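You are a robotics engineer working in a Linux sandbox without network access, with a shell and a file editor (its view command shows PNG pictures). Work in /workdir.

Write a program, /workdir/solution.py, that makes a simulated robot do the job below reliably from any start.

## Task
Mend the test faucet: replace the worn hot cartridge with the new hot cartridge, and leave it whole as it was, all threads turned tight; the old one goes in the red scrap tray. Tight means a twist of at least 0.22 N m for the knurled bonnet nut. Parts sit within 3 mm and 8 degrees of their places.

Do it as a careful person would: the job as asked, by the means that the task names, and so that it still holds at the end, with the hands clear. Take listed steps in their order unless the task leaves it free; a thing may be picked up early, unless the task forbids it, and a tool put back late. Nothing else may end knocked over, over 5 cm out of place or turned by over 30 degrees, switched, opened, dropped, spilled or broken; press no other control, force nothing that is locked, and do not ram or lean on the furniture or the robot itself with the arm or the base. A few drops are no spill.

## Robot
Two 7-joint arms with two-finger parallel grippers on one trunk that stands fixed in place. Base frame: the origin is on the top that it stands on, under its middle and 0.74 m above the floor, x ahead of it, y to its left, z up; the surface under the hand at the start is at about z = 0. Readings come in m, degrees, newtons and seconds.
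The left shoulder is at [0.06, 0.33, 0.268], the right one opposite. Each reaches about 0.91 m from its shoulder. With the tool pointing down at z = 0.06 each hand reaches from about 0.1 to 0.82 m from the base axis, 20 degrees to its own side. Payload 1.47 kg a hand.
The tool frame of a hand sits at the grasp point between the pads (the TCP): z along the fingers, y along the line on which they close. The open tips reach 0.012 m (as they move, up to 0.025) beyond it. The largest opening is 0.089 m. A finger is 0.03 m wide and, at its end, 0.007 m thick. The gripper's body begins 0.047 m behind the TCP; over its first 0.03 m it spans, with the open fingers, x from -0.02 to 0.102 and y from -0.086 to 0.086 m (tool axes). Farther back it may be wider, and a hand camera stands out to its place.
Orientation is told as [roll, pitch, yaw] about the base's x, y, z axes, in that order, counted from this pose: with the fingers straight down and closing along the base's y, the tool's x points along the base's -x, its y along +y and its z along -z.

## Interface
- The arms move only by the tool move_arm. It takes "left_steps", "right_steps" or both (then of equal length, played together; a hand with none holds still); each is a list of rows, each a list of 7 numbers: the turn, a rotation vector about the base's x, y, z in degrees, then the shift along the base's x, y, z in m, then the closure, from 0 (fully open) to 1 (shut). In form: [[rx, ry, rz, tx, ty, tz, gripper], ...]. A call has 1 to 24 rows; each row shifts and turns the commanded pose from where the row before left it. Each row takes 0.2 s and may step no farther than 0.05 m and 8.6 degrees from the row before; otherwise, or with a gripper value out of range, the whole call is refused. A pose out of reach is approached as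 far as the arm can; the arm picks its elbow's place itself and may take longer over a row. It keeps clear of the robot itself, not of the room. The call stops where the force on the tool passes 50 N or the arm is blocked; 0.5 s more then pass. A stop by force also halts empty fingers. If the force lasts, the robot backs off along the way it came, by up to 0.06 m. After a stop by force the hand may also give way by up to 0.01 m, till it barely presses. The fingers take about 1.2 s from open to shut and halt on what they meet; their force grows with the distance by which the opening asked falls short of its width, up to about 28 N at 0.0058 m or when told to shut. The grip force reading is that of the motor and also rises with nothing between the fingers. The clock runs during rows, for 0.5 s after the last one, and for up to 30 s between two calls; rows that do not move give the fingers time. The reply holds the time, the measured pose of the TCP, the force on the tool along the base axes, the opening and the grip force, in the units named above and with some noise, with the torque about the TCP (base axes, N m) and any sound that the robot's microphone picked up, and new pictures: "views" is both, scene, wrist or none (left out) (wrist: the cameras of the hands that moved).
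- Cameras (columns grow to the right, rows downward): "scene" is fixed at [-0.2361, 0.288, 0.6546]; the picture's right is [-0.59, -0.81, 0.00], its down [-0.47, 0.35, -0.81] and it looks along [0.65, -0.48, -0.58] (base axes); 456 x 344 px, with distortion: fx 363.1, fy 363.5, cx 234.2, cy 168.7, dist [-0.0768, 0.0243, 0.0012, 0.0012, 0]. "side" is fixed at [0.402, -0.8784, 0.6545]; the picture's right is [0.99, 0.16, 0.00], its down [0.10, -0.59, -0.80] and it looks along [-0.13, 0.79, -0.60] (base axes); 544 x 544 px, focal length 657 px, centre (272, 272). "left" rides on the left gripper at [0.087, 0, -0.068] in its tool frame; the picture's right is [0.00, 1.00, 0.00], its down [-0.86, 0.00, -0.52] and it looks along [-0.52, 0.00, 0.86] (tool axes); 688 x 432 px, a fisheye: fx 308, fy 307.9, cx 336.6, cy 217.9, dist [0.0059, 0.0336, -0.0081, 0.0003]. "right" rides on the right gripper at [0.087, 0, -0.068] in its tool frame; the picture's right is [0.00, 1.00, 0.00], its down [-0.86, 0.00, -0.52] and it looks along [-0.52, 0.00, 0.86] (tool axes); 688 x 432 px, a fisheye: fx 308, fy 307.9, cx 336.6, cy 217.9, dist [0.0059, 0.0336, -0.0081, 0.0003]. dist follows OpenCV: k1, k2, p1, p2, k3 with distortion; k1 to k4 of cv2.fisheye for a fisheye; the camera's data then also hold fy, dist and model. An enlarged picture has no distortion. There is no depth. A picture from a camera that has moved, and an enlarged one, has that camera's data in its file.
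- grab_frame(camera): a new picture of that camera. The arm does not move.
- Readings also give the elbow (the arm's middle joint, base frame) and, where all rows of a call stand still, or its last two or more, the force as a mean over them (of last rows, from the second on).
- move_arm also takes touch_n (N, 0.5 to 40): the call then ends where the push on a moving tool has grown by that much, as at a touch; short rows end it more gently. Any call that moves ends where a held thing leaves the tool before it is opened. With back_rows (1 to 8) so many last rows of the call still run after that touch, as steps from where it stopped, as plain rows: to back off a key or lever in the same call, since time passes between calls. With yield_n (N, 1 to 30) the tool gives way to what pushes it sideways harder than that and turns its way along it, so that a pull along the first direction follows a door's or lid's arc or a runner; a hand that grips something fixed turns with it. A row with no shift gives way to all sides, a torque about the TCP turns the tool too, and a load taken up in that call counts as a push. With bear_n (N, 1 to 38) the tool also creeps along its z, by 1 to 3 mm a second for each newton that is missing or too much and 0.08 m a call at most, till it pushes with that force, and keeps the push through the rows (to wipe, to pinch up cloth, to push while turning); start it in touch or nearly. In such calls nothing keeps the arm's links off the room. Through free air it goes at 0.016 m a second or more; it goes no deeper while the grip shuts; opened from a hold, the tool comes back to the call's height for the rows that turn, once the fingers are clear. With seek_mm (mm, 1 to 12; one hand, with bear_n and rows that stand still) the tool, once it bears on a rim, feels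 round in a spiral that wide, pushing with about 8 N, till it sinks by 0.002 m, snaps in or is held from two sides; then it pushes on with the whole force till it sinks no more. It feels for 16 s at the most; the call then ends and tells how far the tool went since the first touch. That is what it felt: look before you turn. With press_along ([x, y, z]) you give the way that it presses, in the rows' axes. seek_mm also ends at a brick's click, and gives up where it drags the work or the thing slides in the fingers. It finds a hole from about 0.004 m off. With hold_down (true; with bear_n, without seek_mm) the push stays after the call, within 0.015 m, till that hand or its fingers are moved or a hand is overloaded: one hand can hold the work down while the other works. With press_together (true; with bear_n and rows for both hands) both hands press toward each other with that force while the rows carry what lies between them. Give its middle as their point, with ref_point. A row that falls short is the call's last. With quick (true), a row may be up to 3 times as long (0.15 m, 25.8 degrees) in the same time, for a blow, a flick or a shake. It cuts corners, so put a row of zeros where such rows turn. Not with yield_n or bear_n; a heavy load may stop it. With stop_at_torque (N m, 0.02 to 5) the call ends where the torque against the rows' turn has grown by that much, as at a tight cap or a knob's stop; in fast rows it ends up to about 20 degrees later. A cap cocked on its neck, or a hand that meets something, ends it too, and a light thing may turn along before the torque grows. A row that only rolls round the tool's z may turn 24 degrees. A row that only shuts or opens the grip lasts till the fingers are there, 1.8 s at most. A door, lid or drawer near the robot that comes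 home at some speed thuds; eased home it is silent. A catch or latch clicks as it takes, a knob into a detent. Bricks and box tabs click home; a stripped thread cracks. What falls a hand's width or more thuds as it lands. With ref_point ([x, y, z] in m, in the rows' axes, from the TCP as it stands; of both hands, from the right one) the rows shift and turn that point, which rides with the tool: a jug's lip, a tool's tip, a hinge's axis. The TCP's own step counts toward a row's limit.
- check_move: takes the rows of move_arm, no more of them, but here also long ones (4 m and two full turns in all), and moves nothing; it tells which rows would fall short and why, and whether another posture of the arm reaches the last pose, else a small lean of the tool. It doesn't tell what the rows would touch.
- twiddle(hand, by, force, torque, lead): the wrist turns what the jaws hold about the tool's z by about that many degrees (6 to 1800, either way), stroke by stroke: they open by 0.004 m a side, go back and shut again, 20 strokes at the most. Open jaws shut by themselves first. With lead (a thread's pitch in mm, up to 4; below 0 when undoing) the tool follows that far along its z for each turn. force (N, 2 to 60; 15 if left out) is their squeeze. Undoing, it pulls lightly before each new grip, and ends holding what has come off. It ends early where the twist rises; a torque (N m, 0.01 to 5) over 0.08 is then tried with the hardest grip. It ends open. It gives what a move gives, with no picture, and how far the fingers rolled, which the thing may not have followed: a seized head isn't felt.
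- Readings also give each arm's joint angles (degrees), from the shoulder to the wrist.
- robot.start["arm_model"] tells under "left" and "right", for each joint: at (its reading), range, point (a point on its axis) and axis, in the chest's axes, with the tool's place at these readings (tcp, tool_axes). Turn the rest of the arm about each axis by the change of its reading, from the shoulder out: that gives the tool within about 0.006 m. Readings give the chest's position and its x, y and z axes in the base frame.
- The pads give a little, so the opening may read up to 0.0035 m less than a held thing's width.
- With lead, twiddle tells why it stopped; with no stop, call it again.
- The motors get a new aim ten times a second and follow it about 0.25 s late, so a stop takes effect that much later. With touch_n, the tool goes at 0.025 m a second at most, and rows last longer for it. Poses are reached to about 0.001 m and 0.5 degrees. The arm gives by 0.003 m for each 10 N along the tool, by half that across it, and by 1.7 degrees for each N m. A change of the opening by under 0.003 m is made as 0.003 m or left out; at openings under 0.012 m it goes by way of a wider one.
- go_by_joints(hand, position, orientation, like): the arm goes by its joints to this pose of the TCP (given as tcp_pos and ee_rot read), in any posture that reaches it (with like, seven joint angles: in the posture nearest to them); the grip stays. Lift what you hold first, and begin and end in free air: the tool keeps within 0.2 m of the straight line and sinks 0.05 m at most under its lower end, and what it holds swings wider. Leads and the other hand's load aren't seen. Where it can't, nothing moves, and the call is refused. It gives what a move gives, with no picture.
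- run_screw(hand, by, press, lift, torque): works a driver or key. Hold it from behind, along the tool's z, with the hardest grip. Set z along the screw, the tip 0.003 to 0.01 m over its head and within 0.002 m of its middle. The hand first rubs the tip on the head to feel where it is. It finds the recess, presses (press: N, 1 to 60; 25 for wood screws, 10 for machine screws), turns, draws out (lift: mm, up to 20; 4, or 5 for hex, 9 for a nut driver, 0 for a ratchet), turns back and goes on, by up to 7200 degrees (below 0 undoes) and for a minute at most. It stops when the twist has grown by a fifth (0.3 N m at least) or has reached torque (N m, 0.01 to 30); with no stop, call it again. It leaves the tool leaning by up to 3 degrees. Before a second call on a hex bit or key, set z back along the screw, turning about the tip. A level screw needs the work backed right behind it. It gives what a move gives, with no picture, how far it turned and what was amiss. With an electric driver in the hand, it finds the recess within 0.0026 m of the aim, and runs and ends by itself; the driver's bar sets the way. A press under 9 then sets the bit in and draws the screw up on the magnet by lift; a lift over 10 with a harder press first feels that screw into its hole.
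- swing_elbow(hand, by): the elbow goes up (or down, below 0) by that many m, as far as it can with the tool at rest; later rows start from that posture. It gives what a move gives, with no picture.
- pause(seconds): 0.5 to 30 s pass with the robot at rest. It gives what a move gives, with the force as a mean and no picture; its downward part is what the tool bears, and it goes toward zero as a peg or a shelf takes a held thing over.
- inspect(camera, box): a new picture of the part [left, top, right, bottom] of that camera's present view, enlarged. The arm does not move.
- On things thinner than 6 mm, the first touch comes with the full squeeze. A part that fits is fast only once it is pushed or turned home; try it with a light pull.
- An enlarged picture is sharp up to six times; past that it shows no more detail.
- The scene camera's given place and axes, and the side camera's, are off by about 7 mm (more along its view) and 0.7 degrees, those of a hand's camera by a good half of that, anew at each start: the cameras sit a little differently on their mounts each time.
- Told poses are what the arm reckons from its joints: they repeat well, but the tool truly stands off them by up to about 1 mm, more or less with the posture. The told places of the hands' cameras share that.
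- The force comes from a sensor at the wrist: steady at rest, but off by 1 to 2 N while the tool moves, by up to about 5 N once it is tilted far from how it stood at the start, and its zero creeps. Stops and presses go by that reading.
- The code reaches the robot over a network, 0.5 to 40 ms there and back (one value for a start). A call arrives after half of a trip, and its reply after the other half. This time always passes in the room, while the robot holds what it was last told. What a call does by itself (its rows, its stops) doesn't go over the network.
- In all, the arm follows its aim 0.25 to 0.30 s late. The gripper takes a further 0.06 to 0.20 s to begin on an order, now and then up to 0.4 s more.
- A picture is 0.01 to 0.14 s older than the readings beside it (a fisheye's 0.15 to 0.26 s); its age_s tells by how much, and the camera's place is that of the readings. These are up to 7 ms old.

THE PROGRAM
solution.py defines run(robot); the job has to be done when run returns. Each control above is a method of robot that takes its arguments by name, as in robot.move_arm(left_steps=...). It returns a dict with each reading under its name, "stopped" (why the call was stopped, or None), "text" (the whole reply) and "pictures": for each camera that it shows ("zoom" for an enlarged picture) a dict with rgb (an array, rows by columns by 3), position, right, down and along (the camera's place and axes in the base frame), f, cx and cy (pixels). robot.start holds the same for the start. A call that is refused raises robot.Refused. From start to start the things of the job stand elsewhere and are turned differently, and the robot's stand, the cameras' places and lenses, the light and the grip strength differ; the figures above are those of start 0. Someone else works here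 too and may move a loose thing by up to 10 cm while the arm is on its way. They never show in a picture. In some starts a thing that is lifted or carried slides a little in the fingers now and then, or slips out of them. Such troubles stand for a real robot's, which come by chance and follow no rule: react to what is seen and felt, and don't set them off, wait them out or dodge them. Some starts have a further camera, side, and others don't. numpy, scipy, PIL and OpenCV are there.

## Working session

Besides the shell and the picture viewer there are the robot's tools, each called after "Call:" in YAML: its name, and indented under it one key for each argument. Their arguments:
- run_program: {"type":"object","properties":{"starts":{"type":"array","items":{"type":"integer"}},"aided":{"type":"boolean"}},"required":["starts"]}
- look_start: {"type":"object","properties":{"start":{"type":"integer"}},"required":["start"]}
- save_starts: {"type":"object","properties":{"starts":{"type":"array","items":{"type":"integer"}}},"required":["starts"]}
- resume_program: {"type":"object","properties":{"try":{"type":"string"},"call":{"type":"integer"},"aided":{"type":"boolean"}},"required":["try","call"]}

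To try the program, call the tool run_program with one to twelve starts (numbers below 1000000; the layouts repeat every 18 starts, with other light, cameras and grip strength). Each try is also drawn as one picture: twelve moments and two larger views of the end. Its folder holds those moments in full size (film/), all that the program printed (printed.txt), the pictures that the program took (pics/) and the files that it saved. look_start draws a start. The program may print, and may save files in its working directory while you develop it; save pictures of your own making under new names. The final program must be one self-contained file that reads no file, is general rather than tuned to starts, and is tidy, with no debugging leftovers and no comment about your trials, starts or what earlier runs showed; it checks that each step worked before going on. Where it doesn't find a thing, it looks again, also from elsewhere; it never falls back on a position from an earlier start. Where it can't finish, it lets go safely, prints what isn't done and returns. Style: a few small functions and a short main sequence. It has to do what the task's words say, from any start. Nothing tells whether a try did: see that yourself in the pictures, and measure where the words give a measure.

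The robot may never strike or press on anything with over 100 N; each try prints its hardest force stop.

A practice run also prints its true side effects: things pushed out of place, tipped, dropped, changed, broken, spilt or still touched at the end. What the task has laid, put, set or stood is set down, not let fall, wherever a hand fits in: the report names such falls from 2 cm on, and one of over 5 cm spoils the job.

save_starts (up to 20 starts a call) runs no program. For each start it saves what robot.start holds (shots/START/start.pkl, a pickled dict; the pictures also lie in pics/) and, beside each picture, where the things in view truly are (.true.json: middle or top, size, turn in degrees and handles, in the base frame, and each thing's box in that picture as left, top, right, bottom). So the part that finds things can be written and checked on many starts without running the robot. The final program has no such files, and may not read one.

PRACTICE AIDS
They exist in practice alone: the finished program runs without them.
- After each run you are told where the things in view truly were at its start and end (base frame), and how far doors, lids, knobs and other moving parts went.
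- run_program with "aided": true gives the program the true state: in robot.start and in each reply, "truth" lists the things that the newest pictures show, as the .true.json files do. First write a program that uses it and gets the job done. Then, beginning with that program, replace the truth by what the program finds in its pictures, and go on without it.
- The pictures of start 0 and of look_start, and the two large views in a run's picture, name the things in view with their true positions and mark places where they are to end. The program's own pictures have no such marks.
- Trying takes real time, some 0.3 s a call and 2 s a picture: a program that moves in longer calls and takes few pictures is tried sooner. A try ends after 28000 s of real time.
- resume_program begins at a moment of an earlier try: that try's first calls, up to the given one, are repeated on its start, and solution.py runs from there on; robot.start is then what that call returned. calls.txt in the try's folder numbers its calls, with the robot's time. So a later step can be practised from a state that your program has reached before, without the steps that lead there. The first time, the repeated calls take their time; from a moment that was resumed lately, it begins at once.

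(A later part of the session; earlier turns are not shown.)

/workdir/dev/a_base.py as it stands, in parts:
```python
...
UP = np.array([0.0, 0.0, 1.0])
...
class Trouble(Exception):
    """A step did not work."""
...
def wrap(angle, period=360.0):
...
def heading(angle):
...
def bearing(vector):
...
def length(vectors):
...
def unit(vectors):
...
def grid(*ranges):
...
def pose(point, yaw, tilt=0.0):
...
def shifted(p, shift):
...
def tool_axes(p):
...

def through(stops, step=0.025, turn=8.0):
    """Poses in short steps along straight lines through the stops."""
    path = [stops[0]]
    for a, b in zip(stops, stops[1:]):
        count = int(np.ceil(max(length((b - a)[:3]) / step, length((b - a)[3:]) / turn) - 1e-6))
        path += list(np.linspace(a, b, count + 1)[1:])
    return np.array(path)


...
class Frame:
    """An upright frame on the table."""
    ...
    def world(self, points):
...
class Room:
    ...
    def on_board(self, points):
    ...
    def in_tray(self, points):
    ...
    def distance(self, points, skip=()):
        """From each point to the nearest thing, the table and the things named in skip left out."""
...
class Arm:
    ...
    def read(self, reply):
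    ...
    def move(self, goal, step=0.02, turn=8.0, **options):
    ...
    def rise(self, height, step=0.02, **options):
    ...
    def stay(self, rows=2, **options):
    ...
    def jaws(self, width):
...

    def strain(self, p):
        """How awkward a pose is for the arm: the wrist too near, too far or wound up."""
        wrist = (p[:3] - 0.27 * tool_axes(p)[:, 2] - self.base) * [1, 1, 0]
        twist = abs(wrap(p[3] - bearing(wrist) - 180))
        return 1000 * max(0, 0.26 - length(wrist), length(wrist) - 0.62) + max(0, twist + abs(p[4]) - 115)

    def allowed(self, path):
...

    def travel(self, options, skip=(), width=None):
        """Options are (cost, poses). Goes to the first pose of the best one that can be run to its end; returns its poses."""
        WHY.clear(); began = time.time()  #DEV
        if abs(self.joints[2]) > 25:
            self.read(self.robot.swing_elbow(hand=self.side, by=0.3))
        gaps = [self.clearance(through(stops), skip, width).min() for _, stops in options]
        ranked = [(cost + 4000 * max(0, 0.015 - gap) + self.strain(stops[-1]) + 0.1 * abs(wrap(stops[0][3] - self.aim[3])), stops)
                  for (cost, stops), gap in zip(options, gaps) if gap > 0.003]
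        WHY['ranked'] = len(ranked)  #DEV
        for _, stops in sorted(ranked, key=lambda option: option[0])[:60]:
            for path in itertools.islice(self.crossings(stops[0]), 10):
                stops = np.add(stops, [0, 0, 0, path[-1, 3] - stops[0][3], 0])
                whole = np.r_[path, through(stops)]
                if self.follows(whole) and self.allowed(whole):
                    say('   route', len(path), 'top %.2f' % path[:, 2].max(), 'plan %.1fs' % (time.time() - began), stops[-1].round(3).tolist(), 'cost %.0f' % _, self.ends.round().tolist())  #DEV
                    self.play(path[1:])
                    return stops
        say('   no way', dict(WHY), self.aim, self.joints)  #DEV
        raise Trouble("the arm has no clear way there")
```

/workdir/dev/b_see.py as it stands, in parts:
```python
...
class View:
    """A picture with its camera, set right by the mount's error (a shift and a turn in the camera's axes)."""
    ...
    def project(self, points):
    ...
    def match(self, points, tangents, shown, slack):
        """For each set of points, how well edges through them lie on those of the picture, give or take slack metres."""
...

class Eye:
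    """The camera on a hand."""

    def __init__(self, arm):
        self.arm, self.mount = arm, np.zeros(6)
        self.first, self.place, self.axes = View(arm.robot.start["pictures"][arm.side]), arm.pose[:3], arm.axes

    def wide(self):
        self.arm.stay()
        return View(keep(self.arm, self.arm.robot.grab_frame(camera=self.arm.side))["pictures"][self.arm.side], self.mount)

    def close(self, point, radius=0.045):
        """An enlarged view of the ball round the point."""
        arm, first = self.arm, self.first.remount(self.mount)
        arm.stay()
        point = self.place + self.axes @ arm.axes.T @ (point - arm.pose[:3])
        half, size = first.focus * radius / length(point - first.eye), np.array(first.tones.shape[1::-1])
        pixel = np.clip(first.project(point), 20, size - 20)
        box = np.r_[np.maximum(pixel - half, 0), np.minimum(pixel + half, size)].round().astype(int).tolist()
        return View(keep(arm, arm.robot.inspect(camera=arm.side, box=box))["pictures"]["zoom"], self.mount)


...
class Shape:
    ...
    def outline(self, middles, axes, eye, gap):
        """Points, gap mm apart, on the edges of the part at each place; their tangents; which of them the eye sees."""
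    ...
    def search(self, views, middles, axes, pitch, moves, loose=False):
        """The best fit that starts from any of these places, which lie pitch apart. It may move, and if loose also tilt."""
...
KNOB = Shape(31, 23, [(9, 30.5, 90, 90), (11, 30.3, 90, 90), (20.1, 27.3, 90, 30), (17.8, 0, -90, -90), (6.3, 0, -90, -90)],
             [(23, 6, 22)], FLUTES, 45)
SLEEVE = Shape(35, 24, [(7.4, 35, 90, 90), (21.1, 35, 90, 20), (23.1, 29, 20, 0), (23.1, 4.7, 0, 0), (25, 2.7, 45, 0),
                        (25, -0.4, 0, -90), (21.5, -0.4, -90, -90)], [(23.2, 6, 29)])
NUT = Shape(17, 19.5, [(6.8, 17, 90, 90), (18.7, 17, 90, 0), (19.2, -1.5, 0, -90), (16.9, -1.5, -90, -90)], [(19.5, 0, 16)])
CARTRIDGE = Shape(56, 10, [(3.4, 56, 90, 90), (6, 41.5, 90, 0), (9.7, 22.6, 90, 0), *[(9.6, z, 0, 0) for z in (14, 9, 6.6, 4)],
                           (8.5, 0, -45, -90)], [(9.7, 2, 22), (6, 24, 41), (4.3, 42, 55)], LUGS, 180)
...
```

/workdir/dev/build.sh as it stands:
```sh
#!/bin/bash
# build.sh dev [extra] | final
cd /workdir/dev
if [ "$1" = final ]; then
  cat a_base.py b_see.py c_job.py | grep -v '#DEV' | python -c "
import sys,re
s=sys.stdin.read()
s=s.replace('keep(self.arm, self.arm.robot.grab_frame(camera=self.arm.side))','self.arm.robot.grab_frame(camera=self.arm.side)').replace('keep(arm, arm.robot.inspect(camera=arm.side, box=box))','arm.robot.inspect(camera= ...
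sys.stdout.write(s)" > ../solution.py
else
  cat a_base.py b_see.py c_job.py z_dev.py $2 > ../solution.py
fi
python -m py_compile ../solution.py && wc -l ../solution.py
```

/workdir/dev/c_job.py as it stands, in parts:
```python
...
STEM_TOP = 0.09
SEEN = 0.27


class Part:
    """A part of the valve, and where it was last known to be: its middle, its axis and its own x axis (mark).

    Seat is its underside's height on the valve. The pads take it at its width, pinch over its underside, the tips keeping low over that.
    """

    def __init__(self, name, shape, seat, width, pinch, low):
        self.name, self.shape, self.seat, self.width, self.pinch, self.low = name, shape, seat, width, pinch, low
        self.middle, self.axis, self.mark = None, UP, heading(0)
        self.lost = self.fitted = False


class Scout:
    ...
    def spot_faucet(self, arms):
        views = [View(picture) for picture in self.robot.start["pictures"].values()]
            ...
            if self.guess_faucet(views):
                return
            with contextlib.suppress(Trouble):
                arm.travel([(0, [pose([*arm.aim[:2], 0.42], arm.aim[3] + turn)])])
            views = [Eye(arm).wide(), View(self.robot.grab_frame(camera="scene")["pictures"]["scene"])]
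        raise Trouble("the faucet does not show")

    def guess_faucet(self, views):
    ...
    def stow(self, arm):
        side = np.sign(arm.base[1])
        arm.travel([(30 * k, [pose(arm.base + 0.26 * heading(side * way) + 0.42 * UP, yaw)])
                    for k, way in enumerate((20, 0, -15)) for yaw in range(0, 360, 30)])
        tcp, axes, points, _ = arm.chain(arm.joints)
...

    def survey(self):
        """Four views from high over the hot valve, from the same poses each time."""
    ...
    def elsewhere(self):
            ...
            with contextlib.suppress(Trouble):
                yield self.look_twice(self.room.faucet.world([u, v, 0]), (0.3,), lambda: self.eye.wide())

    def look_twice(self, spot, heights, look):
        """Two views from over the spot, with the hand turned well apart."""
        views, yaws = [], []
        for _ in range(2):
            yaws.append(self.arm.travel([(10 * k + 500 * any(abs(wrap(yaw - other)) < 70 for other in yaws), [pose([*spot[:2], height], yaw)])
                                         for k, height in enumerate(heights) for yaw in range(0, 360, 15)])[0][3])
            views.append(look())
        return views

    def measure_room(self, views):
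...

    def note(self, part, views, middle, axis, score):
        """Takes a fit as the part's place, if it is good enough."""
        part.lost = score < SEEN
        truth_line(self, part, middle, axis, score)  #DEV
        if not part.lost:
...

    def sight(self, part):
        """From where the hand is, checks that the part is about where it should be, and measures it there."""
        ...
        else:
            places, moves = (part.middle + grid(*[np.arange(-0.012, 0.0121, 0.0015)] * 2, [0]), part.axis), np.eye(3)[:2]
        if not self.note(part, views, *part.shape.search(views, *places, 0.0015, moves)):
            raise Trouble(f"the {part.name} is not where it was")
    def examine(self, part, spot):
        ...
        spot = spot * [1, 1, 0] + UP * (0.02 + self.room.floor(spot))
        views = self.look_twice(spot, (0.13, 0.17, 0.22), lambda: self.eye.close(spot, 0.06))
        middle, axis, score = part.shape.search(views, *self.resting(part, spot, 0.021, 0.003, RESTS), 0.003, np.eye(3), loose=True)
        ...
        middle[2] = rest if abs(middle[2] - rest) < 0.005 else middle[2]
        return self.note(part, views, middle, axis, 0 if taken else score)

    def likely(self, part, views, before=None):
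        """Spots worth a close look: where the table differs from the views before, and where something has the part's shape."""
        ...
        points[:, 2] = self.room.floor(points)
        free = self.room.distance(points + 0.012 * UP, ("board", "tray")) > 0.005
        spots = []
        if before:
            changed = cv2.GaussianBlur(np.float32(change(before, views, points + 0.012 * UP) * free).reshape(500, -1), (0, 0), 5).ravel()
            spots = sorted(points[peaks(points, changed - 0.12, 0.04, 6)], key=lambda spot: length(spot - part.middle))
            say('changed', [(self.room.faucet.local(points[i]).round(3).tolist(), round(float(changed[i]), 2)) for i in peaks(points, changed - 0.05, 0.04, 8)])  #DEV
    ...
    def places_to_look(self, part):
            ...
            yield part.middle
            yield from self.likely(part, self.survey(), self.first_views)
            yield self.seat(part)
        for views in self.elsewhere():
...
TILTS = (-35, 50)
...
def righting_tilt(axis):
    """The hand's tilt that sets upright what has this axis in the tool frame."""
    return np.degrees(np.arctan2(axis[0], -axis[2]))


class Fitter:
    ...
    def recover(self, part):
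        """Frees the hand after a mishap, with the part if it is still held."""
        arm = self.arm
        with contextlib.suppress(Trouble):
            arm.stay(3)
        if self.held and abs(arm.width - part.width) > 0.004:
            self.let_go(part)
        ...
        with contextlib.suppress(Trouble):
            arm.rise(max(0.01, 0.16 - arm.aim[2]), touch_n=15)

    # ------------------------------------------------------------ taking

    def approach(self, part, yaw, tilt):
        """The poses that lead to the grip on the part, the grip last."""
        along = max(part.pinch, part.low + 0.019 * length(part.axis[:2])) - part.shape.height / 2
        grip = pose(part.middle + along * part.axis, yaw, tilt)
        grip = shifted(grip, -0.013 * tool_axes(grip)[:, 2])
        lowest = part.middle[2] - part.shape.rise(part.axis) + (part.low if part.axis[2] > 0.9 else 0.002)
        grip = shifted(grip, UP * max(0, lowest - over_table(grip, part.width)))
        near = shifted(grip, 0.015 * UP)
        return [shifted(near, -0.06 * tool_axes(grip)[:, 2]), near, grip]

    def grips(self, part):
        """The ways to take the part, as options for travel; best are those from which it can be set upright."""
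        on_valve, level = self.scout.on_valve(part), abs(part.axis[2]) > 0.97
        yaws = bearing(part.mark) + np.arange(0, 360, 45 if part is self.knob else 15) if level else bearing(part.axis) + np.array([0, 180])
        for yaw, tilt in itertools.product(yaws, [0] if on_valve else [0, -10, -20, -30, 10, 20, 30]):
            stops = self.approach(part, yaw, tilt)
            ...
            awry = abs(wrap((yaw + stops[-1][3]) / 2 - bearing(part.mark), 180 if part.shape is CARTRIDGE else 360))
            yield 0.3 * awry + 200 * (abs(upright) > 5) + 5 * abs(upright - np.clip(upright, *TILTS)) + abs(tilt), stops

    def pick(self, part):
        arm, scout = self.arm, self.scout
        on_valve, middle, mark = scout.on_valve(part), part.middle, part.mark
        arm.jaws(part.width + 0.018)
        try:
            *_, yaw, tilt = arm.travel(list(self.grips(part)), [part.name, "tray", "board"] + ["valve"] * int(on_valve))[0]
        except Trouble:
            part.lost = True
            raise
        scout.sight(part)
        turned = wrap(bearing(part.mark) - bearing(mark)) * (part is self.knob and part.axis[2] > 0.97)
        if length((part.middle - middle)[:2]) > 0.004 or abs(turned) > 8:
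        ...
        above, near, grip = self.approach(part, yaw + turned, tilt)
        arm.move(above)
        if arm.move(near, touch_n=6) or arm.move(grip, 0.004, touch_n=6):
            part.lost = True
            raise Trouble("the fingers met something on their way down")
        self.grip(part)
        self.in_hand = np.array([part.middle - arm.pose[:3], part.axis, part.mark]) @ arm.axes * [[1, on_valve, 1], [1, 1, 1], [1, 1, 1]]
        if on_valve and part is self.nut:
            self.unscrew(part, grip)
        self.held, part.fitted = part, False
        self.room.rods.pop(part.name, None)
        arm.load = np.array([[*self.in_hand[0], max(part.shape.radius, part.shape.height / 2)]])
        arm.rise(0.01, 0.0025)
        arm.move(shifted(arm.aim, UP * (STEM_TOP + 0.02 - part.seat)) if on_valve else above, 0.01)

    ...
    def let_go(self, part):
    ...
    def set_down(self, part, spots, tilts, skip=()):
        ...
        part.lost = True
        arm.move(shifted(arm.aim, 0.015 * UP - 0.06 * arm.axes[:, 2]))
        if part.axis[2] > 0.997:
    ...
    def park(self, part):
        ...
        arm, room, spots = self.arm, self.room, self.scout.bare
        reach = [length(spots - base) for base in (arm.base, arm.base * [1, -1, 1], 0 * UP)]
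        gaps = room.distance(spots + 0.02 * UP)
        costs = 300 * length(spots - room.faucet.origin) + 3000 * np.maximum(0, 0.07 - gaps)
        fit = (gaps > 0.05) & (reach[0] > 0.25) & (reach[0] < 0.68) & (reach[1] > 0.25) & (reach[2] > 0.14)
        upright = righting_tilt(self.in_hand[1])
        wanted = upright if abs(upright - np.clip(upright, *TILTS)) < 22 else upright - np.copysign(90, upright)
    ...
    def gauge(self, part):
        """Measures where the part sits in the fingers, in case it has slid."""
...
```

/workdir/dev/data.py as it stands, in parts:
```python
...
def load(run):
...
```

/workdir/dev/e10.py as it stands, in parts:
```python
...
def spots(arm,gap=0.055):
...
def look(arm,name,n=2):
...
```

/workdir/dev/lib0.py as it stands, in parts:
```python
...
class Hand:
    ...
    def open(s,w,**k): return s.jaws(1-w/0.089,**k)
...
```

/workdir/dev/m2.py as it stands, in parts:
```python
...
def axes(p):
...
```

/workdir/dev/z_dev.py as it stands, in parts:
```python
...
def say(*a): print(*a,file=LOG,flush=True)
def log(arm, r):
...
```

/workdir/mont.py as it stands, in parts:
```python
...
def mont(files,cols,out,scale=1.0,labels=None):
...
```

```bash
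cd /workdir/dev; mkdir -p old; cp a_base.py b_see.py c_job.py old/; python - <<'E'
import re
def sub(path, pairs):
    s=open(path).read()
    for a,b in pairs:
        assert s.count(a)==1,(path,a,s.count(a))
        s=s.replace(a,b)
    open(path,'w').write(s)

sub('a_base.py',[
('''def through(stops''','''def backed(p, distance):
    """The pose drawn back along the fingers."""
    return shifted(p, -distance * tool_axes(p)[:, 2])


def through(stops'''),
('''    def strain(self, p):
        """How awkward a pose is for the arm: the wrist too near, too far or wound up."""
        wrist = (p[:3] - 0.27 * tool_axes(p)[:, 2] - self.base) * [1, 1, 0]
        twist = abs(wrap(p[3] - bearing(wrist) - 180))
        return 1000 * max(0, 0.26 - length(wrist), length(wrist) - 0.62) + max(0, twist + abs(p[4]) - 115)
''','''    def strain(self, p):
        """How awkward a pose is for the arm: the wrist too near, too far, back by the mast or wound up."""
        wrist = backed(p, 0.27)[:3]
        reach, twist = length((wrist - self.base)[:2]), abs(wrap(p[3] - bearing(wrist - self.base) - 180))
        return 1000 * max(0, 0.28 - reach, reach - 0.62, 0.12 - wrist[0]) + max(0, twist + abs(p[4]) - 115)
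'''),
('''    def travel(self, options, skip=(), width=None):
        """Options are (cost, poses). Goes to the first pose of the best one that can be run to its end; returns its poses."""
''','''    def route(self, options, skip=(), width=None):
        """Options are (cost, poses). Goes to the first pose of the best one that can be run to its end; returns its poses."""
'''),
('''        ranked = [(cost + 4000 * max(0, 0.015 - gap) + self.strain(stops[-1]) + 0.1 * abs(wrap(stops[0][3] - self.aim[3])), stops)
''','''        ranked = [(cost + 4000 * max(0, 0.015 - gap) + max(map(self.strain, stops)) + 0.1 * abs(wrap(stops[0][3] - self.aim[3])), stops)
'''),
('''        say('   no way', dict(WHY), self.aim, self.joints)  #DEV
        raise Trouble("the arm has no clear way there")''','''        say('   no way', dict(WHY), self.aim, self.joints)  #DEV
        return None

    def travel(self, options, skip=(), width=None):
        """Takes a route; if there is none from here, works up toward the open air over the valve and tries from there."""
        hub = self.room.faucet.origin + 0.3 * UP
        for _ in range(4):
            stops = self.route(options, skip, width)
            if stops is not None:
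                return stops
            places = [hub, *(self.aim[:3] + grid([-0.07, 0, 0.07], [-0.07, 0, 0.07], [0, 0.07]))]
            ways = [(3000 * length(place - hub), [pose(place, self.aim[3] + turn)]) for place in places for turn in (0, -90, 90, 180)]
            if length(self.aim[:3] - hub) < 0.02 or self.route(ways) is None:
                break
        raise Trouble("the arm has no clear way there")'''),
])

sub('c_job.py',[
('SEEN = 0.27\n','SEEN, FOUND = 0.27, 0.36\n'),
('''    Seat is its underside's height on the valve. The pads take it at its width, pinch over its underside, the tips keeping low over that.
    """

    def __init__(self, name, shape, seat, width, pinch, low):
        self.name, self.shape, self.seat, self.width, self.pinch, self.low = name, shape, seat, width, pinch, low
        self.middle, self.axis, self.mark = None, UP, heading(0)
        self.lost = self.fitted = False
''','''    Seat is its underside's height on the valve. The pads take it across its girth, pinch over its underside, the tips
    keeping low over that; or endwise, if it lies where they cannot get at its sides. Balks are the yaws of failed grips.
    """

    def __init__(self, name, shape, seat, girth, pinch, low):
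        self.name, self.shape, self.seat, self.girth, self.pinch, self.low = name, shape, seat, girth, pinch, low
        self.middle, self.axis, self.mark, self.balks = None, UP, heading(0), []
        self.lost = self.fitted = self.endwise = False

    @property
    def width(self):
        return self.shape.height if self.endwise else self.girth
'''),
('''            with contextlib.suppress(Trouble):
                arm.travel([(0, [pose([*arm.aim[:2], 0.42], arm.aim[3] + turn)])])
''','''            arm.route([(0, [pose([*arm.aim[:2], 0.42], arm.aim[3] + turn)])])
'''),
('''        arm.travel([(30 * k, [pose(arm.base + 0.26 * heading(side * way) + 0.42 * UP, yaw)])
                    for k''','''        arm.route([(30 * k, [pose(arm.base + 0.26 * heading(side * way) + 0.42 * UP, yaw)])
                   for k'''),
('''(0.3,), lambda: self.eye.wide())''','''(0.3,), self.eye.wide)'''),
('''    def look_twice(self, spot, heights, look):
        """Two views from over the spot, with the hand turned well apart."""
        views, yaws = [], []
        for _ in range(2):
            yaws.append(self.arm.travel([(10 * k + 500 * any(abs(wrap(yaw - other)) < 70 for other in yaws), [pose([*spot[:2], height], yaw)])
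                                         for k, height in enumerate(heights) for yaw in range(0, 360, 15)])[0][3])
            views.append(look())
        return views
''','''    def look_twice(self, spot, distances, look):
        """Two views of the spot along rays that lie well apart, the fingers pointing at it from one of these distances."""
        options = [(200 * far + abs(tilt), backed(pose(spot, yaw, tilt), far))
                   for far, yaw, tilt in itertools.product(distances, range(0, 360, 20), (0, -20, -35, 20))]
        self.arm.travel([(cost, [p]) for cost, p in options])
        first = look()
        alike = lambda p: unit(p[:3] + tool_axes(p) @ CAMERA - spot) @ unit(first.eye - spot) > 0.91
        self.arm.travel([(cost + 500 * alike(p), [p]) for cost, p in options])
        return [first, look()]
'''),
('''    def note(self, part, views, middle, axis, score):
        """Takes a fit as the part's place, if it is good enough."""
        part.lost = score < SEEN
''','''    def note(self, part, views, needed, middle, axis, score):
        """Takes a fit as the part's place, if it has the needed score."""
        part.lost = score < needed
'''),
('self.note(part, views, *part.shape','self.note(part, views, SEEN, *part.shape'),
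('(0.13, 0.17, 0.22), lambda','(0.11, 0.15, 0.2), lambda'),
('self.note(part, views, middle, axis, 0 if','self.note(part, views, FOUND, middle, axis, 0 if'),
('''        free = self.room.distance(points + 0.012 * UP, ("board", "tray")) > 0.005
''','''        free = (self.room.distance(points + 0.012 * UP, ("board", "tray")) > 0.005) & (points[:, 0] > -0.06)
'''),
('changed - 0.12, 0.04, 6)]','changed - 0.12, 0.04, 12)]'),
('''            yield from self.likely(part, self.survey(), self.first_views)
''','''            with contextlib.suppress(Trouble):
                yield from self.likely(part, self.survey(), self.first_views)
'''),
('''    """The hand's tilt that sets upright what has this axis in the tool frame."""
    return np.degrees(np.arctan2(axis[0], -axis[2]))
''','''    """The hand's tilt that sets upright what has this axis in the tool frame; what is held endwise counts as lying."""
    return np.degrees(np.arctan2(axis[0], -axis[2])) if abs(axis[1]) < 0.7 else 90.0
'''),
('''        """Frees the hand after a mishap, with the part if it is still held."""
        arm = self.arm
        with contextlib.suppress(Trouble):
            arm.stay(3)
''','''        """Frees the hand after a mishap, with the part if it is still held, and gives up the place for setting things down."""
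        arm, scout = self.arm, self.scout
        scout.bare = scout.bare[length((scout.bare - arm.pose[:3])[:, :2]) > 0.03]
        with contextlib.suppress(Trouble):
            arm.stay(3)
'''),
('''            arm.rise(max(0.01, 0.16 - arm.aim[2]), touch_n=15)
''','''            arm.rise(max(0.01, 0.16 - arm.aim[2]), touch_n=15)
            if self.held:
                self.gauge(part)
'''),
('''        along = max(part.pinch, part.low + 0.019 * length(part.axis[:2])) - part.shape.height / 2
        grip = pose(part.middle + along * part.axis, yaw, tilt)
        grip = shifted(grip, -0.013 * tool_axes(grip)[:, 2])
''','''        along = 0 if part.endwise else max(part.pinch, part.low + 0.019 * length(part.axis[:2])) - part.shape.height / 2
        grip = backed(pose(part.middle + along * part.axis, yaw, tilt), 0.013)
'''),
('''        return [shifted(near, -0.06 * tool_axes(grip)[:, 2]), near, grip]''','''        return [backed(near, 0.06), near, grip]'''),
('''        yaws = bearing(part.mark) + np.arange(0, 360, 45 if part is self.knob else 15) if level else bearing(part.axis) + np.array([0, 180])
        for yaw''','''        first, step = (bearing(part.mark), 45 if part is self.knob else 15) if level else (bearing(part.axis) + 90 * part.endwise, 180)
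        for yaw'''),
('itertools.product(yaws, [0] if on_valve','itertools.product(first + np.arange(0, 360, step), [0] if on_valve'),
('''            yield 0.3 * awry + 200 * (abs(upright) > 5) + 5 * abs(upright - np.clip(upright, *TILTS)) + abs(tilt), stops
''','''            cost = 0.3 * awry + abs(tilt) + 200 * (abs(upright) > 5) + 5 * abs(upright - np.clip(upright, *TILTS))
            yield cost + 150 * sum(abs(wrap(yaw - balk, 180)) < 40 for balk in part.balks), stops
'''),
('''    def pick(self, part):
        arm, scout = self.arm, self.scout
        on_valve, middle, mark = scout.on_valve(part), part.middle, part.mark
        arm.jaws(part.width + 0.018)
        try:
            *_, yaw, tilt = arm.travel(list(self.grips(part)), [part.name, "tray", "board"] + ["valve"] * int(on_valve))[0]
        except Trouble:
            part.lost = True
            raise
        scout.sight(part)
''','''    def reach_for(self, part):
        """Brings the open fingers round the part, after a last look at it; returns the pose of the grip."""
        arm, room, middle, mark = self.arm, self.room, part.middle, part.mark
        around = {part.name: True, "tray": room.in_tray(middle), "board": room.on_board(middle),
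                  "valve": length((middle - room.faucet.origin)[:2]) < 0.05}
        part.endwise = abs(part.axis[2]) < 0.5 and len(part.balks) % 2 == 1
        part.balks.append(np.nan)
        arm.jaws(part.width + 0.018)
        *_, yaw, tilt = arm.travel(list(self.grips(part)), [name for name in around if around[name]])[0]
        self.scout.sight(part)
'''),
('''        arm.move(above)
        if arm.move(near, touch_n=6) or arm.move(grip, 0.004, touch_n=6):
            part.lost = True
            raise Trouble("the fingers met something on their way down")
        self.grip(part)
''','''        arm.move(above)
        if arm.move(near, touch_n=6) or arm.move(grip, 0.004, touch_n=6) and arm.pose[2] - grip[2] > 0.004:
            part.lost, part.balks[-1] = True, yaw
            raise Trouble("the fingers met something on their way down")
        return arm.aim

    def pick(self, part):
        grip = self.reach_for(part)
        arm, on_valve = self.arm, self.scout.on_valve(part)
        self.grip(part)
'''),
('self.held, part.fitted = part, False','self.held, part.fitted, part.balks = part, False, []'),
('''if on_valve else above, 0.01)''','''if on_valve else backed(shifted(grip, 0.015 * UP), 0.06), 0.01)'''),
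('''        arm.move(shifted(arm.aim, 0.015 * UP - 0.06 * arm.axes[:, 2]))''','''        arm.move(backed(shifted(arm.aim, 0.015 * UP), 0.06))'''),
('''        reach = [length(spots - base) for base in (arm.base, arm.base * [1, -1, 1], 0 * UP)]
        gaps = room.distance(spots + 0.02 * UP)
        costs = 300 * length(spots - room.faucet.origin) + 3000 * np.maximum(0, 0.07 - gaps)
        fit = (gaps > 0.05) & (reach[0] > 0.25) & (reach[0] < 0.68) & (reach[1] > 0.25) & (reach[2] > 0.14)
''','''        own, other, gaps = length(spots - arm.base), length(spots - arm.base * [1, -1, 1]), room.distance(spots + 0.02 * UP)
        cramped = np.maximum(0, [0.27 - own, own - 0.62, 0.24 - other, 0.16 - spots[:, 0], 3 * (0.07 - gaps)]).sum(0)
        costs, fit = 300 * length(spots - room.faucet.origin) + 1000 * cramped, (gaps > 0.05) & (own > 0.2) & (spots[:, 0] > 0.05)
'''),
('''        with contextlib.suppress(Trouble):
            self.arm.rise(max(0.01, 0.25 - self.arm.aim[2]))''','''        with contextlib.suppress(Trouble):
            if self.held:
                self.arm.rise(-self.arm.aim[2], 0.005, touch_n=3)
                self.let_go(self.held)
            self.arm.rise(max(0.01, 0.25 - self.arm.aim[2]))'''),
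])
sub('b_see.py',[('''class Eye:''','''CAMERA = np.array([0.087, 0, -0.068])


class Eye:''')])
E
./build.sh dev; python - <<'E'
import pickle
s=pickle.load(open('/workdir/shots/0/start.pkl','rb')); print(s.keys()); print(s['text'][:1500]); print(s['arm_model']['right']['range'])
E
grep -E "GAP trim" -A4 /workdir/runs/018_start9/log.txt /workdir/runs/018_start11/log.txt | cut -c1-230
```

```text
1148 ../solution.py
dict_keys(['stopped', 'text', 'clock', 'left_tcp_pos', 'left_ee_rot', 'left_wrist_force', 'left_ft_torque', 'left_width', 'left_grasp_force', 'left_joint angles', 'left_elbow', 'right_tcp_pos', 'right_ee_rot', 'right_wrist_force', 'right_ft_torque', 'right_width', 'right_grasp_force', 'right_joint angles', 'right_elbow', 'chest position', 'chest axes', 'pictures', 'arm_model'])
clock: 0.0
left_tcp_pos: [0.4628, -0.0113, 0.3553]
left_ee_rot: [0.0, 0.0, 0.1]
left_wrist_force: [0.0, 0.0, 0.0]
left_ft_torque: [0.0, 0.0, 0.0]
left_width: 0.0887
left_grasp_force: 0.0
left_joint angles: [25.6, 10.9, 16.9, 83.1, -3.2, 86.4, -137.5]
left_elbow: [0.148, 0.2713, 0.5459]
right_tcp_pos: [0.348, -0.3051, 0.3326]
right_ee_rot: [0.0, 0.0, 0.1]
right_wrist_force: [0.0, 0.0, 0.0]
right_ft_torque: [0.0, 0.0, 0.0]
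right_width: 0.0887
right_grasp_force: 0.1
right_joint angles: [59.4, -49.3, -34.0, 130.7, -25.1, 92.9, -145.8]
right_elbow: [-0.013, -0.5121, 0.4921]
chest position: [0.0, 0.0001, 0.2681]
chest axes: [[1.0, 0.0004, 0.0], [-0.0004, 1.0, 0.0], [0.0, 0.0, 1.0]]
[[-175.0, 175.0], [-116.0, 118.0], [-175.0, 175.0], [-3.0, 181.0], [-175.0, 175.0], [-95.0, 178.0], [-175.0, 175.0]]
/workdir/runs/018_start9/log.txt:GAP trim sleeve 0.0001 [-0.7  0. ]
/workdir/runs/018_start9/log.txt-  l t=400.7 [0.4508, 0.2114, 0.0635, -134.2979, -0.4] F [-0.2, -0.1, 0.4] T [0.02, -0.01, 0.0] w 0.0632 j [15, 5, 1, 141, 1, 33, 62] 
/workdir/runs/018_start9/log.txt-  l t=401.9 [0.4503, 0.2116, 0.1234, -134.2979, -0.3] F [-0.5, 0.2, -0.2] T [-0.03, -0.07, 0.0] w 0.0632 j [15, -3, 2, 139, 1, 44, 62] 
/workdir/runs/018_start9/log.txt-  l t=402.6 [0.4521, 0.2118, 0.1381, -134.301, 0.2] F [-0.6, 0.1, 0.3] T [-0.02, -0.09, 0.0] w 0.0632 j [15, -4, 2, 138, 0, 46, 62] 
/workdir/runs/018_start9/log.txt-  l t=403.6 [0.4519, 0.2117, 0.1382, -134.3003, 0.1] F [-0.4, 0.2, 0.1] T [-0.03, -0.05, 0.0] w 0.0632 j [15, -4, 2, 138, 0, 46, 62] 
--
/workdir/runs/018_start11/log.txt:GAP trim sleeve 0.0009 [0.3 0.7]
/workdir/runs/018_start11/log.txt-  l t=421.5 [0.4524, 0.2134, 0.0634, -133.9, -0.1] F [-0.3, 0.2, -0.2] T [-0.04, -0.05, 0.02] w 0.0633 j [13, 6, 4, 141, 0, 33, 63] 
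/workdir/runs/018_start11/log.txt-  l t=422.7 [0.452, 0.2135, 0.1233, -133.9, -0.0] F [-0.1, -0.2, -0.2] T [0.01, -0.02, 0.01] w 0.0633 j [13, -3, 4, 139, 0, 44, 62] 
/workdir/runs/018_start11/log.txt-  l t=423.5 [0.4527, 0.2135, 0.1389, -133.9, -0.0] F [-0.1, 0.2, -0.3] T [-0.02, -0.04, 0.01] w 0.0633 j [13, -4, 4, 137, 0, 47, 62] 
/workdir/runs/018_start11/log.txt-  l t=424.5 [0.4527, 0.2135, 0.1387, -133.9, -0.1] F [-0.1, 0.1, -0.3] T [-0.02, -0.04, 0.01] w 0.0633 j [13, -4, 4, 137, 0, 47, 62] 
```

```bash
cd /workdir/dev; cat /workdir/runs/018_start5/pics/033_zoom.json; cat > rl.py <<'E'
"""Loads the pictures and fits of a full run from its log."""
import sys,re,json,glob,time,collections
import numpy as np
exec(open('/workdir/dev/a_base.py').read()); exec(open('/workdir/dev/b_see.py').read()); exec(open('/workdir/dev/c_job.py').read())
np.set_printoptions(precision=4,suppress=True,linewidth=200)
say=print
sys.path.insert(0,'/workdir')
from mont import mont
def nums(s): return np.array([float(x) for x in re.findall(r'-?\d+\.?\d*(?:e-?\d+)?',s)])
def picture(f):
    d=json.load(open(f[:-4]+'.json')); d={k:np.array(v) if isinstance(v,list) else v for k,v in d.items()}
    d['rgb']=cv2.imread(f)[:,:,::-1].copy(); return d
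def draw(v,shape,mid,ax,col=(0,255,0),im=None):
    im=v.picture["rgb"][:,:,::-1].copy() if im is None else im
    p,t,s=shape.outline(mid[None],ax[None],v.eye,1.5)
    for q in v.project(p)[s&v.window(p)]: cv2.circle(im,tuple((q*8).round().astype(int)),8 if not v.fisheye else 0,col,-1,cv2.LINE_AA,3)
    return im
SH={'knob':KNOB,'trim sleeve':SLEEVE,'bonnet nut':NUT,'worn cartridge':CARTRIDGE,'new cartridge':CARTRIDGE}
def load(run):
    files=sorted(f for f in glob.glob(f'/workdir/runs/{run}/pics/*.png') if '/000_' not in f)
    files.sort(key=lambda f:int(f.split('/')[-1].split('_')[0]))
    out=[];pend=[];mount=None;step='';L=open(f'/workdir/runs/{run}/log.txt').read().split('\n')
    for k,l in enumerate(L):
        if l.startswith('cal '): x=nums(l)[2:]; mount=np.r_[x[:3]/1000,np.radians(x[3:])]
        if l.startswith('room '): x=nums(l); faucet=Frame(x[:2],x[3])
        if l.startswith('STEP'): step=l[5:]
        if l.startswith('PIC'):
            if 'zoom' in l: pend.append(files[int(l.split()[1])-1])
            else: pend=[]
        if l.startswith('FIT'):
            m=re.match(r'FIT (.*) score (\S+) \[(.*?)\] axis \[(.*?)\] mark was (\S+) (.*)',l)
            mid=faucet.world(nums(m[3])/1000); e=nums(m[6])
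            out.append(dict(run=run,name=m[1],score=float(m[2]),mid=mid,axis=unit(nums(m[4])),true=mid-e[:3]/1000 if len(e) else None,yaw=e[3] if len(e) else None,files=pend[-2:],mount=mount,faucet=faucet,step=step,
                            kind='gauge' if L[k+1].startswith('GAUGE') else 'examine' if len(pend)>1 else 'sight')); pend=[]
    return out
def views(d): return [View(picture(f),d['mount']) for f in d['files']]
def runs(pat): return sorted(p.split('/')[-2] for p in glob.glob(f'/workdir/runs/{pat}/log.txt'))
E
cat > t20.py <<'E'
from rl import *
ims=[]
for r in runs('01[78]*'):
    for d in load(r):
        if 'cartridge' in d['name'] and d['kind']=='sight' and length((d['mid']-d['faucet'].origin)[:2])<0.006:
            o=d['faucet'].origin; res=[]
            for zc in (0,0.05,0.055):
                V=views(d)
                for v in V: v.window=lambda p:(length((p-o)[...,:2])>0.017)|(p[...,2]>zc)
                st=o+np.outer(np.arange(0.062,0.12,0.001),UP)
                m,a,s=CARTRIDGE.search(V,st,UP,0.0015,np.diag([0.3,0.3,1]))
                res.append('%.2f %s'%(s,(1000*(m-d['true'])).round(1)))
            print(r,d['name'],d['score'],' | '.join(res))
            ims.append(cv2.resize(draw(V[0],CARTRIDGE,m,a),(400,400)))
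mont(ims[:12],4,'/tmp/m.png')
E
python t20.py
```

```text
{"position": [0.2513, -0.0332, 0.1984], "right": [-0.709, -0.7052, 0.0018], "down": [-0.6038, 0.6085, 0.515], "along": [-0.3642, 0.3641, -0.8572], "f": 1034.2, "cx": 334.4, "cy": 456.4, "age_s": 0.236}017_start0 worn cartridge 0.4 0.40 [ 0.6 -0.8  1. ] | 0.47 [ 0.2 -0.5  2.1] | 0.38 [ 0.1 -0.4  2.2]
017_start0 new cartridge 0.4 0.39 [ 0.9 -0.9  0.5] | 0.46 [ 0.1 -0.2  2.4] | 0.36 [ 0.  -0.2  2.3]
017_start2 worn cartridge 0.41 0.41 [-0.4 -0.2 -0.4] | 0.48 [0.6 0.8 2. ] | 0.41 [0.3 0.5 1.1]
017_start2 new cartridge 0.36 0.36 [-0.1  0.2  0.3] | 0.43 [0.7 0.9 2.1] | 0.36 [0.4 0.6 1.4]
018_start1 worn cartridge 0.39 0.39 [ 0.9 -0.5 -1.4] | 0.45 [-0.5  0.9  2. ] | 0.38 [-0.1  0.5  0.8]
018_start1 new cartridge 0.4 0.40 [ 0.1 -0.1 -0.2] | 0.46 [-0.7  0.8  2. ] | 0.37 [-0.3  0.3  0.6]
018_start10 worn cartridge 0.41 0.40 [ 0.7 -0.3 -1.8] | 0.46 [-0.8  1.4  2.1] | 0.40 [-0.3  0.8  0.5]
018_start11 worn cartridge 0.4 0.40 [-0.4 -1.  -0.1] | 0.45 [ 0.5 -0.1  2. ] | 0.38 [ 0.4 -0.3  1.5]
018_start11 new cartridge 0.38 0.38 [ 0.2 -1.4  0.1] | 0.43 [ 1.1 -0.6  2.2] | 0.36 [ 0.7 -1.   0.9]
018_start12 worn cartridge 0.4 0.40 [ 2.  -1.5 -1.6] | 0.47 [0.4 0.1 2.1] | 0.40 [ 0.8 -0.4  0.8]
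018_start12 new cartridge 0.4 0.40 [ 1.1 -0.4  0.2] | 0.46 [1.4 0.6 2. ] | 0.42 [ 1.2 -0.1  0.5]
018_start13 worn cartridge 0.43 0.43 [-0.3  0.8  1. ] | 0.49 [-0.7  1.3  2.1] | 0.41 [-0.5  1.   1.3]
018_start13 new cartridge 0.32 0.32 [-1.6  0.   1.1] | 0.42 [-1.1 -0.2  2.1] | 0.38 [-1.4 -0.   1.3]
018_start3 worn cartridge 0.39 0.39 [0.  0.4 0.5] | 0.45 [-0.6  1.   2. ] | 0.38 [-0.2  0.6  1. ]
018_start3 new cartridge 0.34 0.34 [ 0.   0.3 -0.6] | 0.42 [-1.2  0.9  2. ] | 0.35 [-0.7  0.7  0.8]
018_start4 worn cartridge 0.34 0.34 [-0.3 -0.4 -1.5] | 0.41 [-0.1 -0.4 -1.1] | 0.38 [-0.1 -0.4 -1.2]
018_start5 worn cartridge 0.4 0.40 [ 0.3 -1.7 -2.3] | 0.47 [0.3 0.9 2. ] | 0.41 [0.3 0.1 0.3]
018_start6 worn cartridge 0.41 0.41 [ 1.2  0.3 -0.8] | 0.48 [-0.1  1.5  2. ] | 0.40 [0.4 1.  0.7]
018_start6 new cartridge 0.39 0.39 [ 0.6 -0.  -0.7] | 0.47 [-0.1  1.3  2. ] | 0.40 [0.2 0.8 0.7]
018_start8 worn cartridge 0.42 0.41 [ 0.8 -0.4 -1.7] | 0.49 [-0.8  1.3  2. ] | 0.42 [-0.7  1.2  1.5]
018_start9 worn cartridge 0.42 0.42 [-0.5 -1.  -0.2] | 0.49 [ 0.4 -0.2  2. ] | 0.41 [-0.  -0.6  0.7]
018_start9 new cartridge 0.38 0.38 [ 0.3 -0.9 -0.4] | 0.44 [ 1.3 -0.   2.1] | 0.39 [ 0.7 -0.6  0.4]
```

View /tmp/m.png

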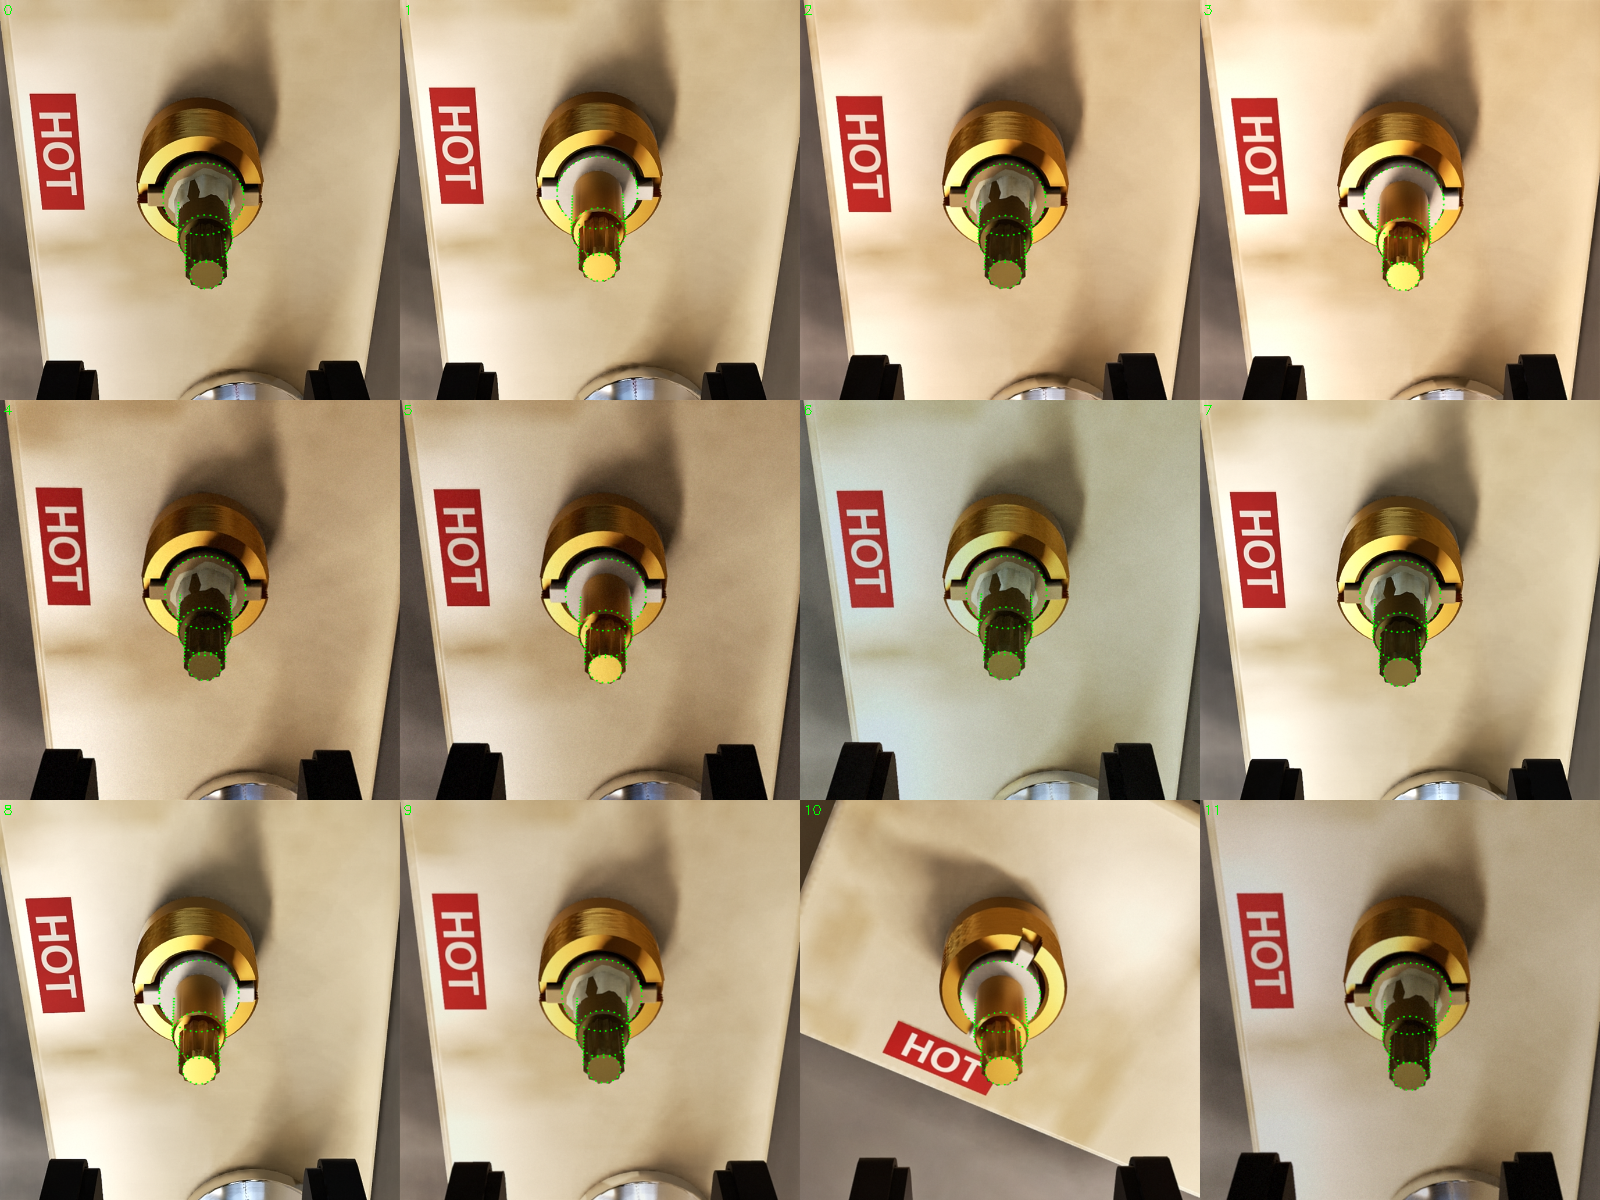

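```bash
cd /workdir/dev; cat > t21.py <<'E'
from rl import *
SEAT={'knob':0.077,'trim sleeve':0.03,'bonnet nut':0.042,'new cartridge':0.034}
ABS={'trim sleeve':['knob'],'bonnet nut':['knob','trim sleeve'],'worn cartridge':['knob','trim sleeve','bonnet nut'],'new cartridge':['knob','trim sleeve','bonnet nut']}
R=collections.defaultdict(list); T=collections.defaultdict(list)
for r in runs('01[78]*'):
    for d in load(r):
        on=length((d['mid']-d['faucet'].origin)[:2])<0.006
        if d['true'] is not None and length(d['mid']-d['true'])<0.006: T[d['name'],d['kind'],bool(on)].append((d['score'],*(1000*(d['mid']-d['true']))))
        if d['kind']=='sight' and on and r[-1] in '0123':
            V=views(d)
            for n in ABS.get(d['name'],[]):
                st=d['faucet'].origin+np.outer(np.arange(SEAT[n],0.091,0.001)+SH[n].height/2,UP)
                m,a,s=SH[n].search(V,st,UP,0.0015,np.diag([0.3,0.3,1])); R[d['name'],n].append(round(float(s),2))
for k in R: print(k,sorted(R[k])[-5:])
for k in sorted(T):
    a=np.array(T[k]); print(k,len(a),'score %.2f %.2f'%(a[:,0].min(),a[:,0].mean()),'xy max %.1f'%length(a[:,1:3]).max(),'z %.1f %.1f'%(a[:,3].min(),a[:,3].max()))
E
python t21.py
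```

```text
('trim sleeve', 'knob') [0.03, 0.03, 0.03, 0.03, 0.04]
('bonnet nut', 'knob') [0.02, 0.02, 0.03, 0.03, 0.04]
('bonnet nut', 'trim sleeve') [0.09, 0.09, 0.09, 0.1, 0.11]
('worn cartridge', 'knob') [0.03, 0.03, 0.03, 0.03, 0.04]
('worn cartridge', 'trim sleeve') [0.07, 0.08, 0.08, 0.08, 0.09]
('worn cartridge', 'bonnet nut') [0.12, 0.12, 0.13, 0.13, 0.14]
('new cartridge', 'knob') [0.03, 0.03, 0.03, 0.04, 0.05]
('new cartridge', 'trim sleeve') [0.07, 0.08, 0.08, 0.08, 0.1]
('new cartridge', 'bonnet nut') [0.13, 0.13, 0.16, 0.17, 0.18]
('bonnet nut', 'examine', False) 2 score 0.60 0.63 xy max 1.1 z -0.5 -0.5
('bonnet nut', 'examine', True) 1 score 0.46 0.46 xy max 0.8 z 1.0 1.0
('bonnet nut', 'gauge', True) 10 score 0.51 0.55 xy max 2.8 z -0.9 0.3
('bonnet nut', 'sight', False) 22 score 0.61 0.70 xy max 2.3 z -0.5 -0.5
('bonnet nut', 'sight', True) 22 score 0.46 0.51 xy max 2.1 z -1.4 0.4
('knob', 'gauge', True) 9 score 0.43 0.48 xy max 1.7 z 0.0 0.8
('knob', 'sight', False) 22 score 0.58 0.63 xy max 1.6 z -0.5 -0.5
('knob', 'sight', True) 22 score 0.51 0.58 xy max 1.3 z -0.2 1.6
('new cartridge', 'examine', False) 20 score 0.44 0.51 xy max 1.3 z -0.4 2.8
('new cartridge', 'gauge', True) 9 score 0.31 0.35 xy max 1.8 z 0.3 1.7
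('new cartridge', 'sight', False) 21 score 0.52 0.56 xy max 1.6 z -0.4 2.8
('new cartridge', 'sight', True) 9 score 0.32 0.37 xy max 1.8 z -0.7 1.0
('trim sleeve', 'examine', False) 6 score 0.39 0.47 xy max 1.7 z -0.5 1.8
('trim sleeve', 'gauge', True) 9 score 0.42 0.44 xy max 1.4 z -0.3 1.0
('trim sleeve', 'sight', False) 26 score 0.32 0.56 xy max 1.6 z -0.5 1.8
('trim sleeve', 'sight', True) 22 score 0.53 0.56 xy max 1.4 z -1.7 0.6
('worn cartridge', 'sight', False) 13 score 0.49 0.56 xy max 1.7 z 0.0 0.0
('worn cartridge', 'sight', True) 13 score 0.34 0.40 xy max 2.5 z -2.7 1.1
```

```bash
cd /workdir/dev; cat > t22.py <<'E'
from rl import *
ims=[];lab=[]
for r in runs('01[78]*'):
    for d in load(r):
        if d['name']=='trim sleeve' and d['true'] is not None and length(d['mid']-d['true'])<0.006 and d['score']<0.5 and d['kind']!='gauge':
            for v in views(d):
                ims.append(cv2.resize(draw(v,SLEEVE,d['mid'],d['axis']),(400,400))); lab.append(f"{r} {d['kind']} {d['score']} {d['axis'].round(1)}")
mont(ims[:12],4,'/tmp/m.png',labels=lab)
E
python t22.py
```

```text
(no output)
```

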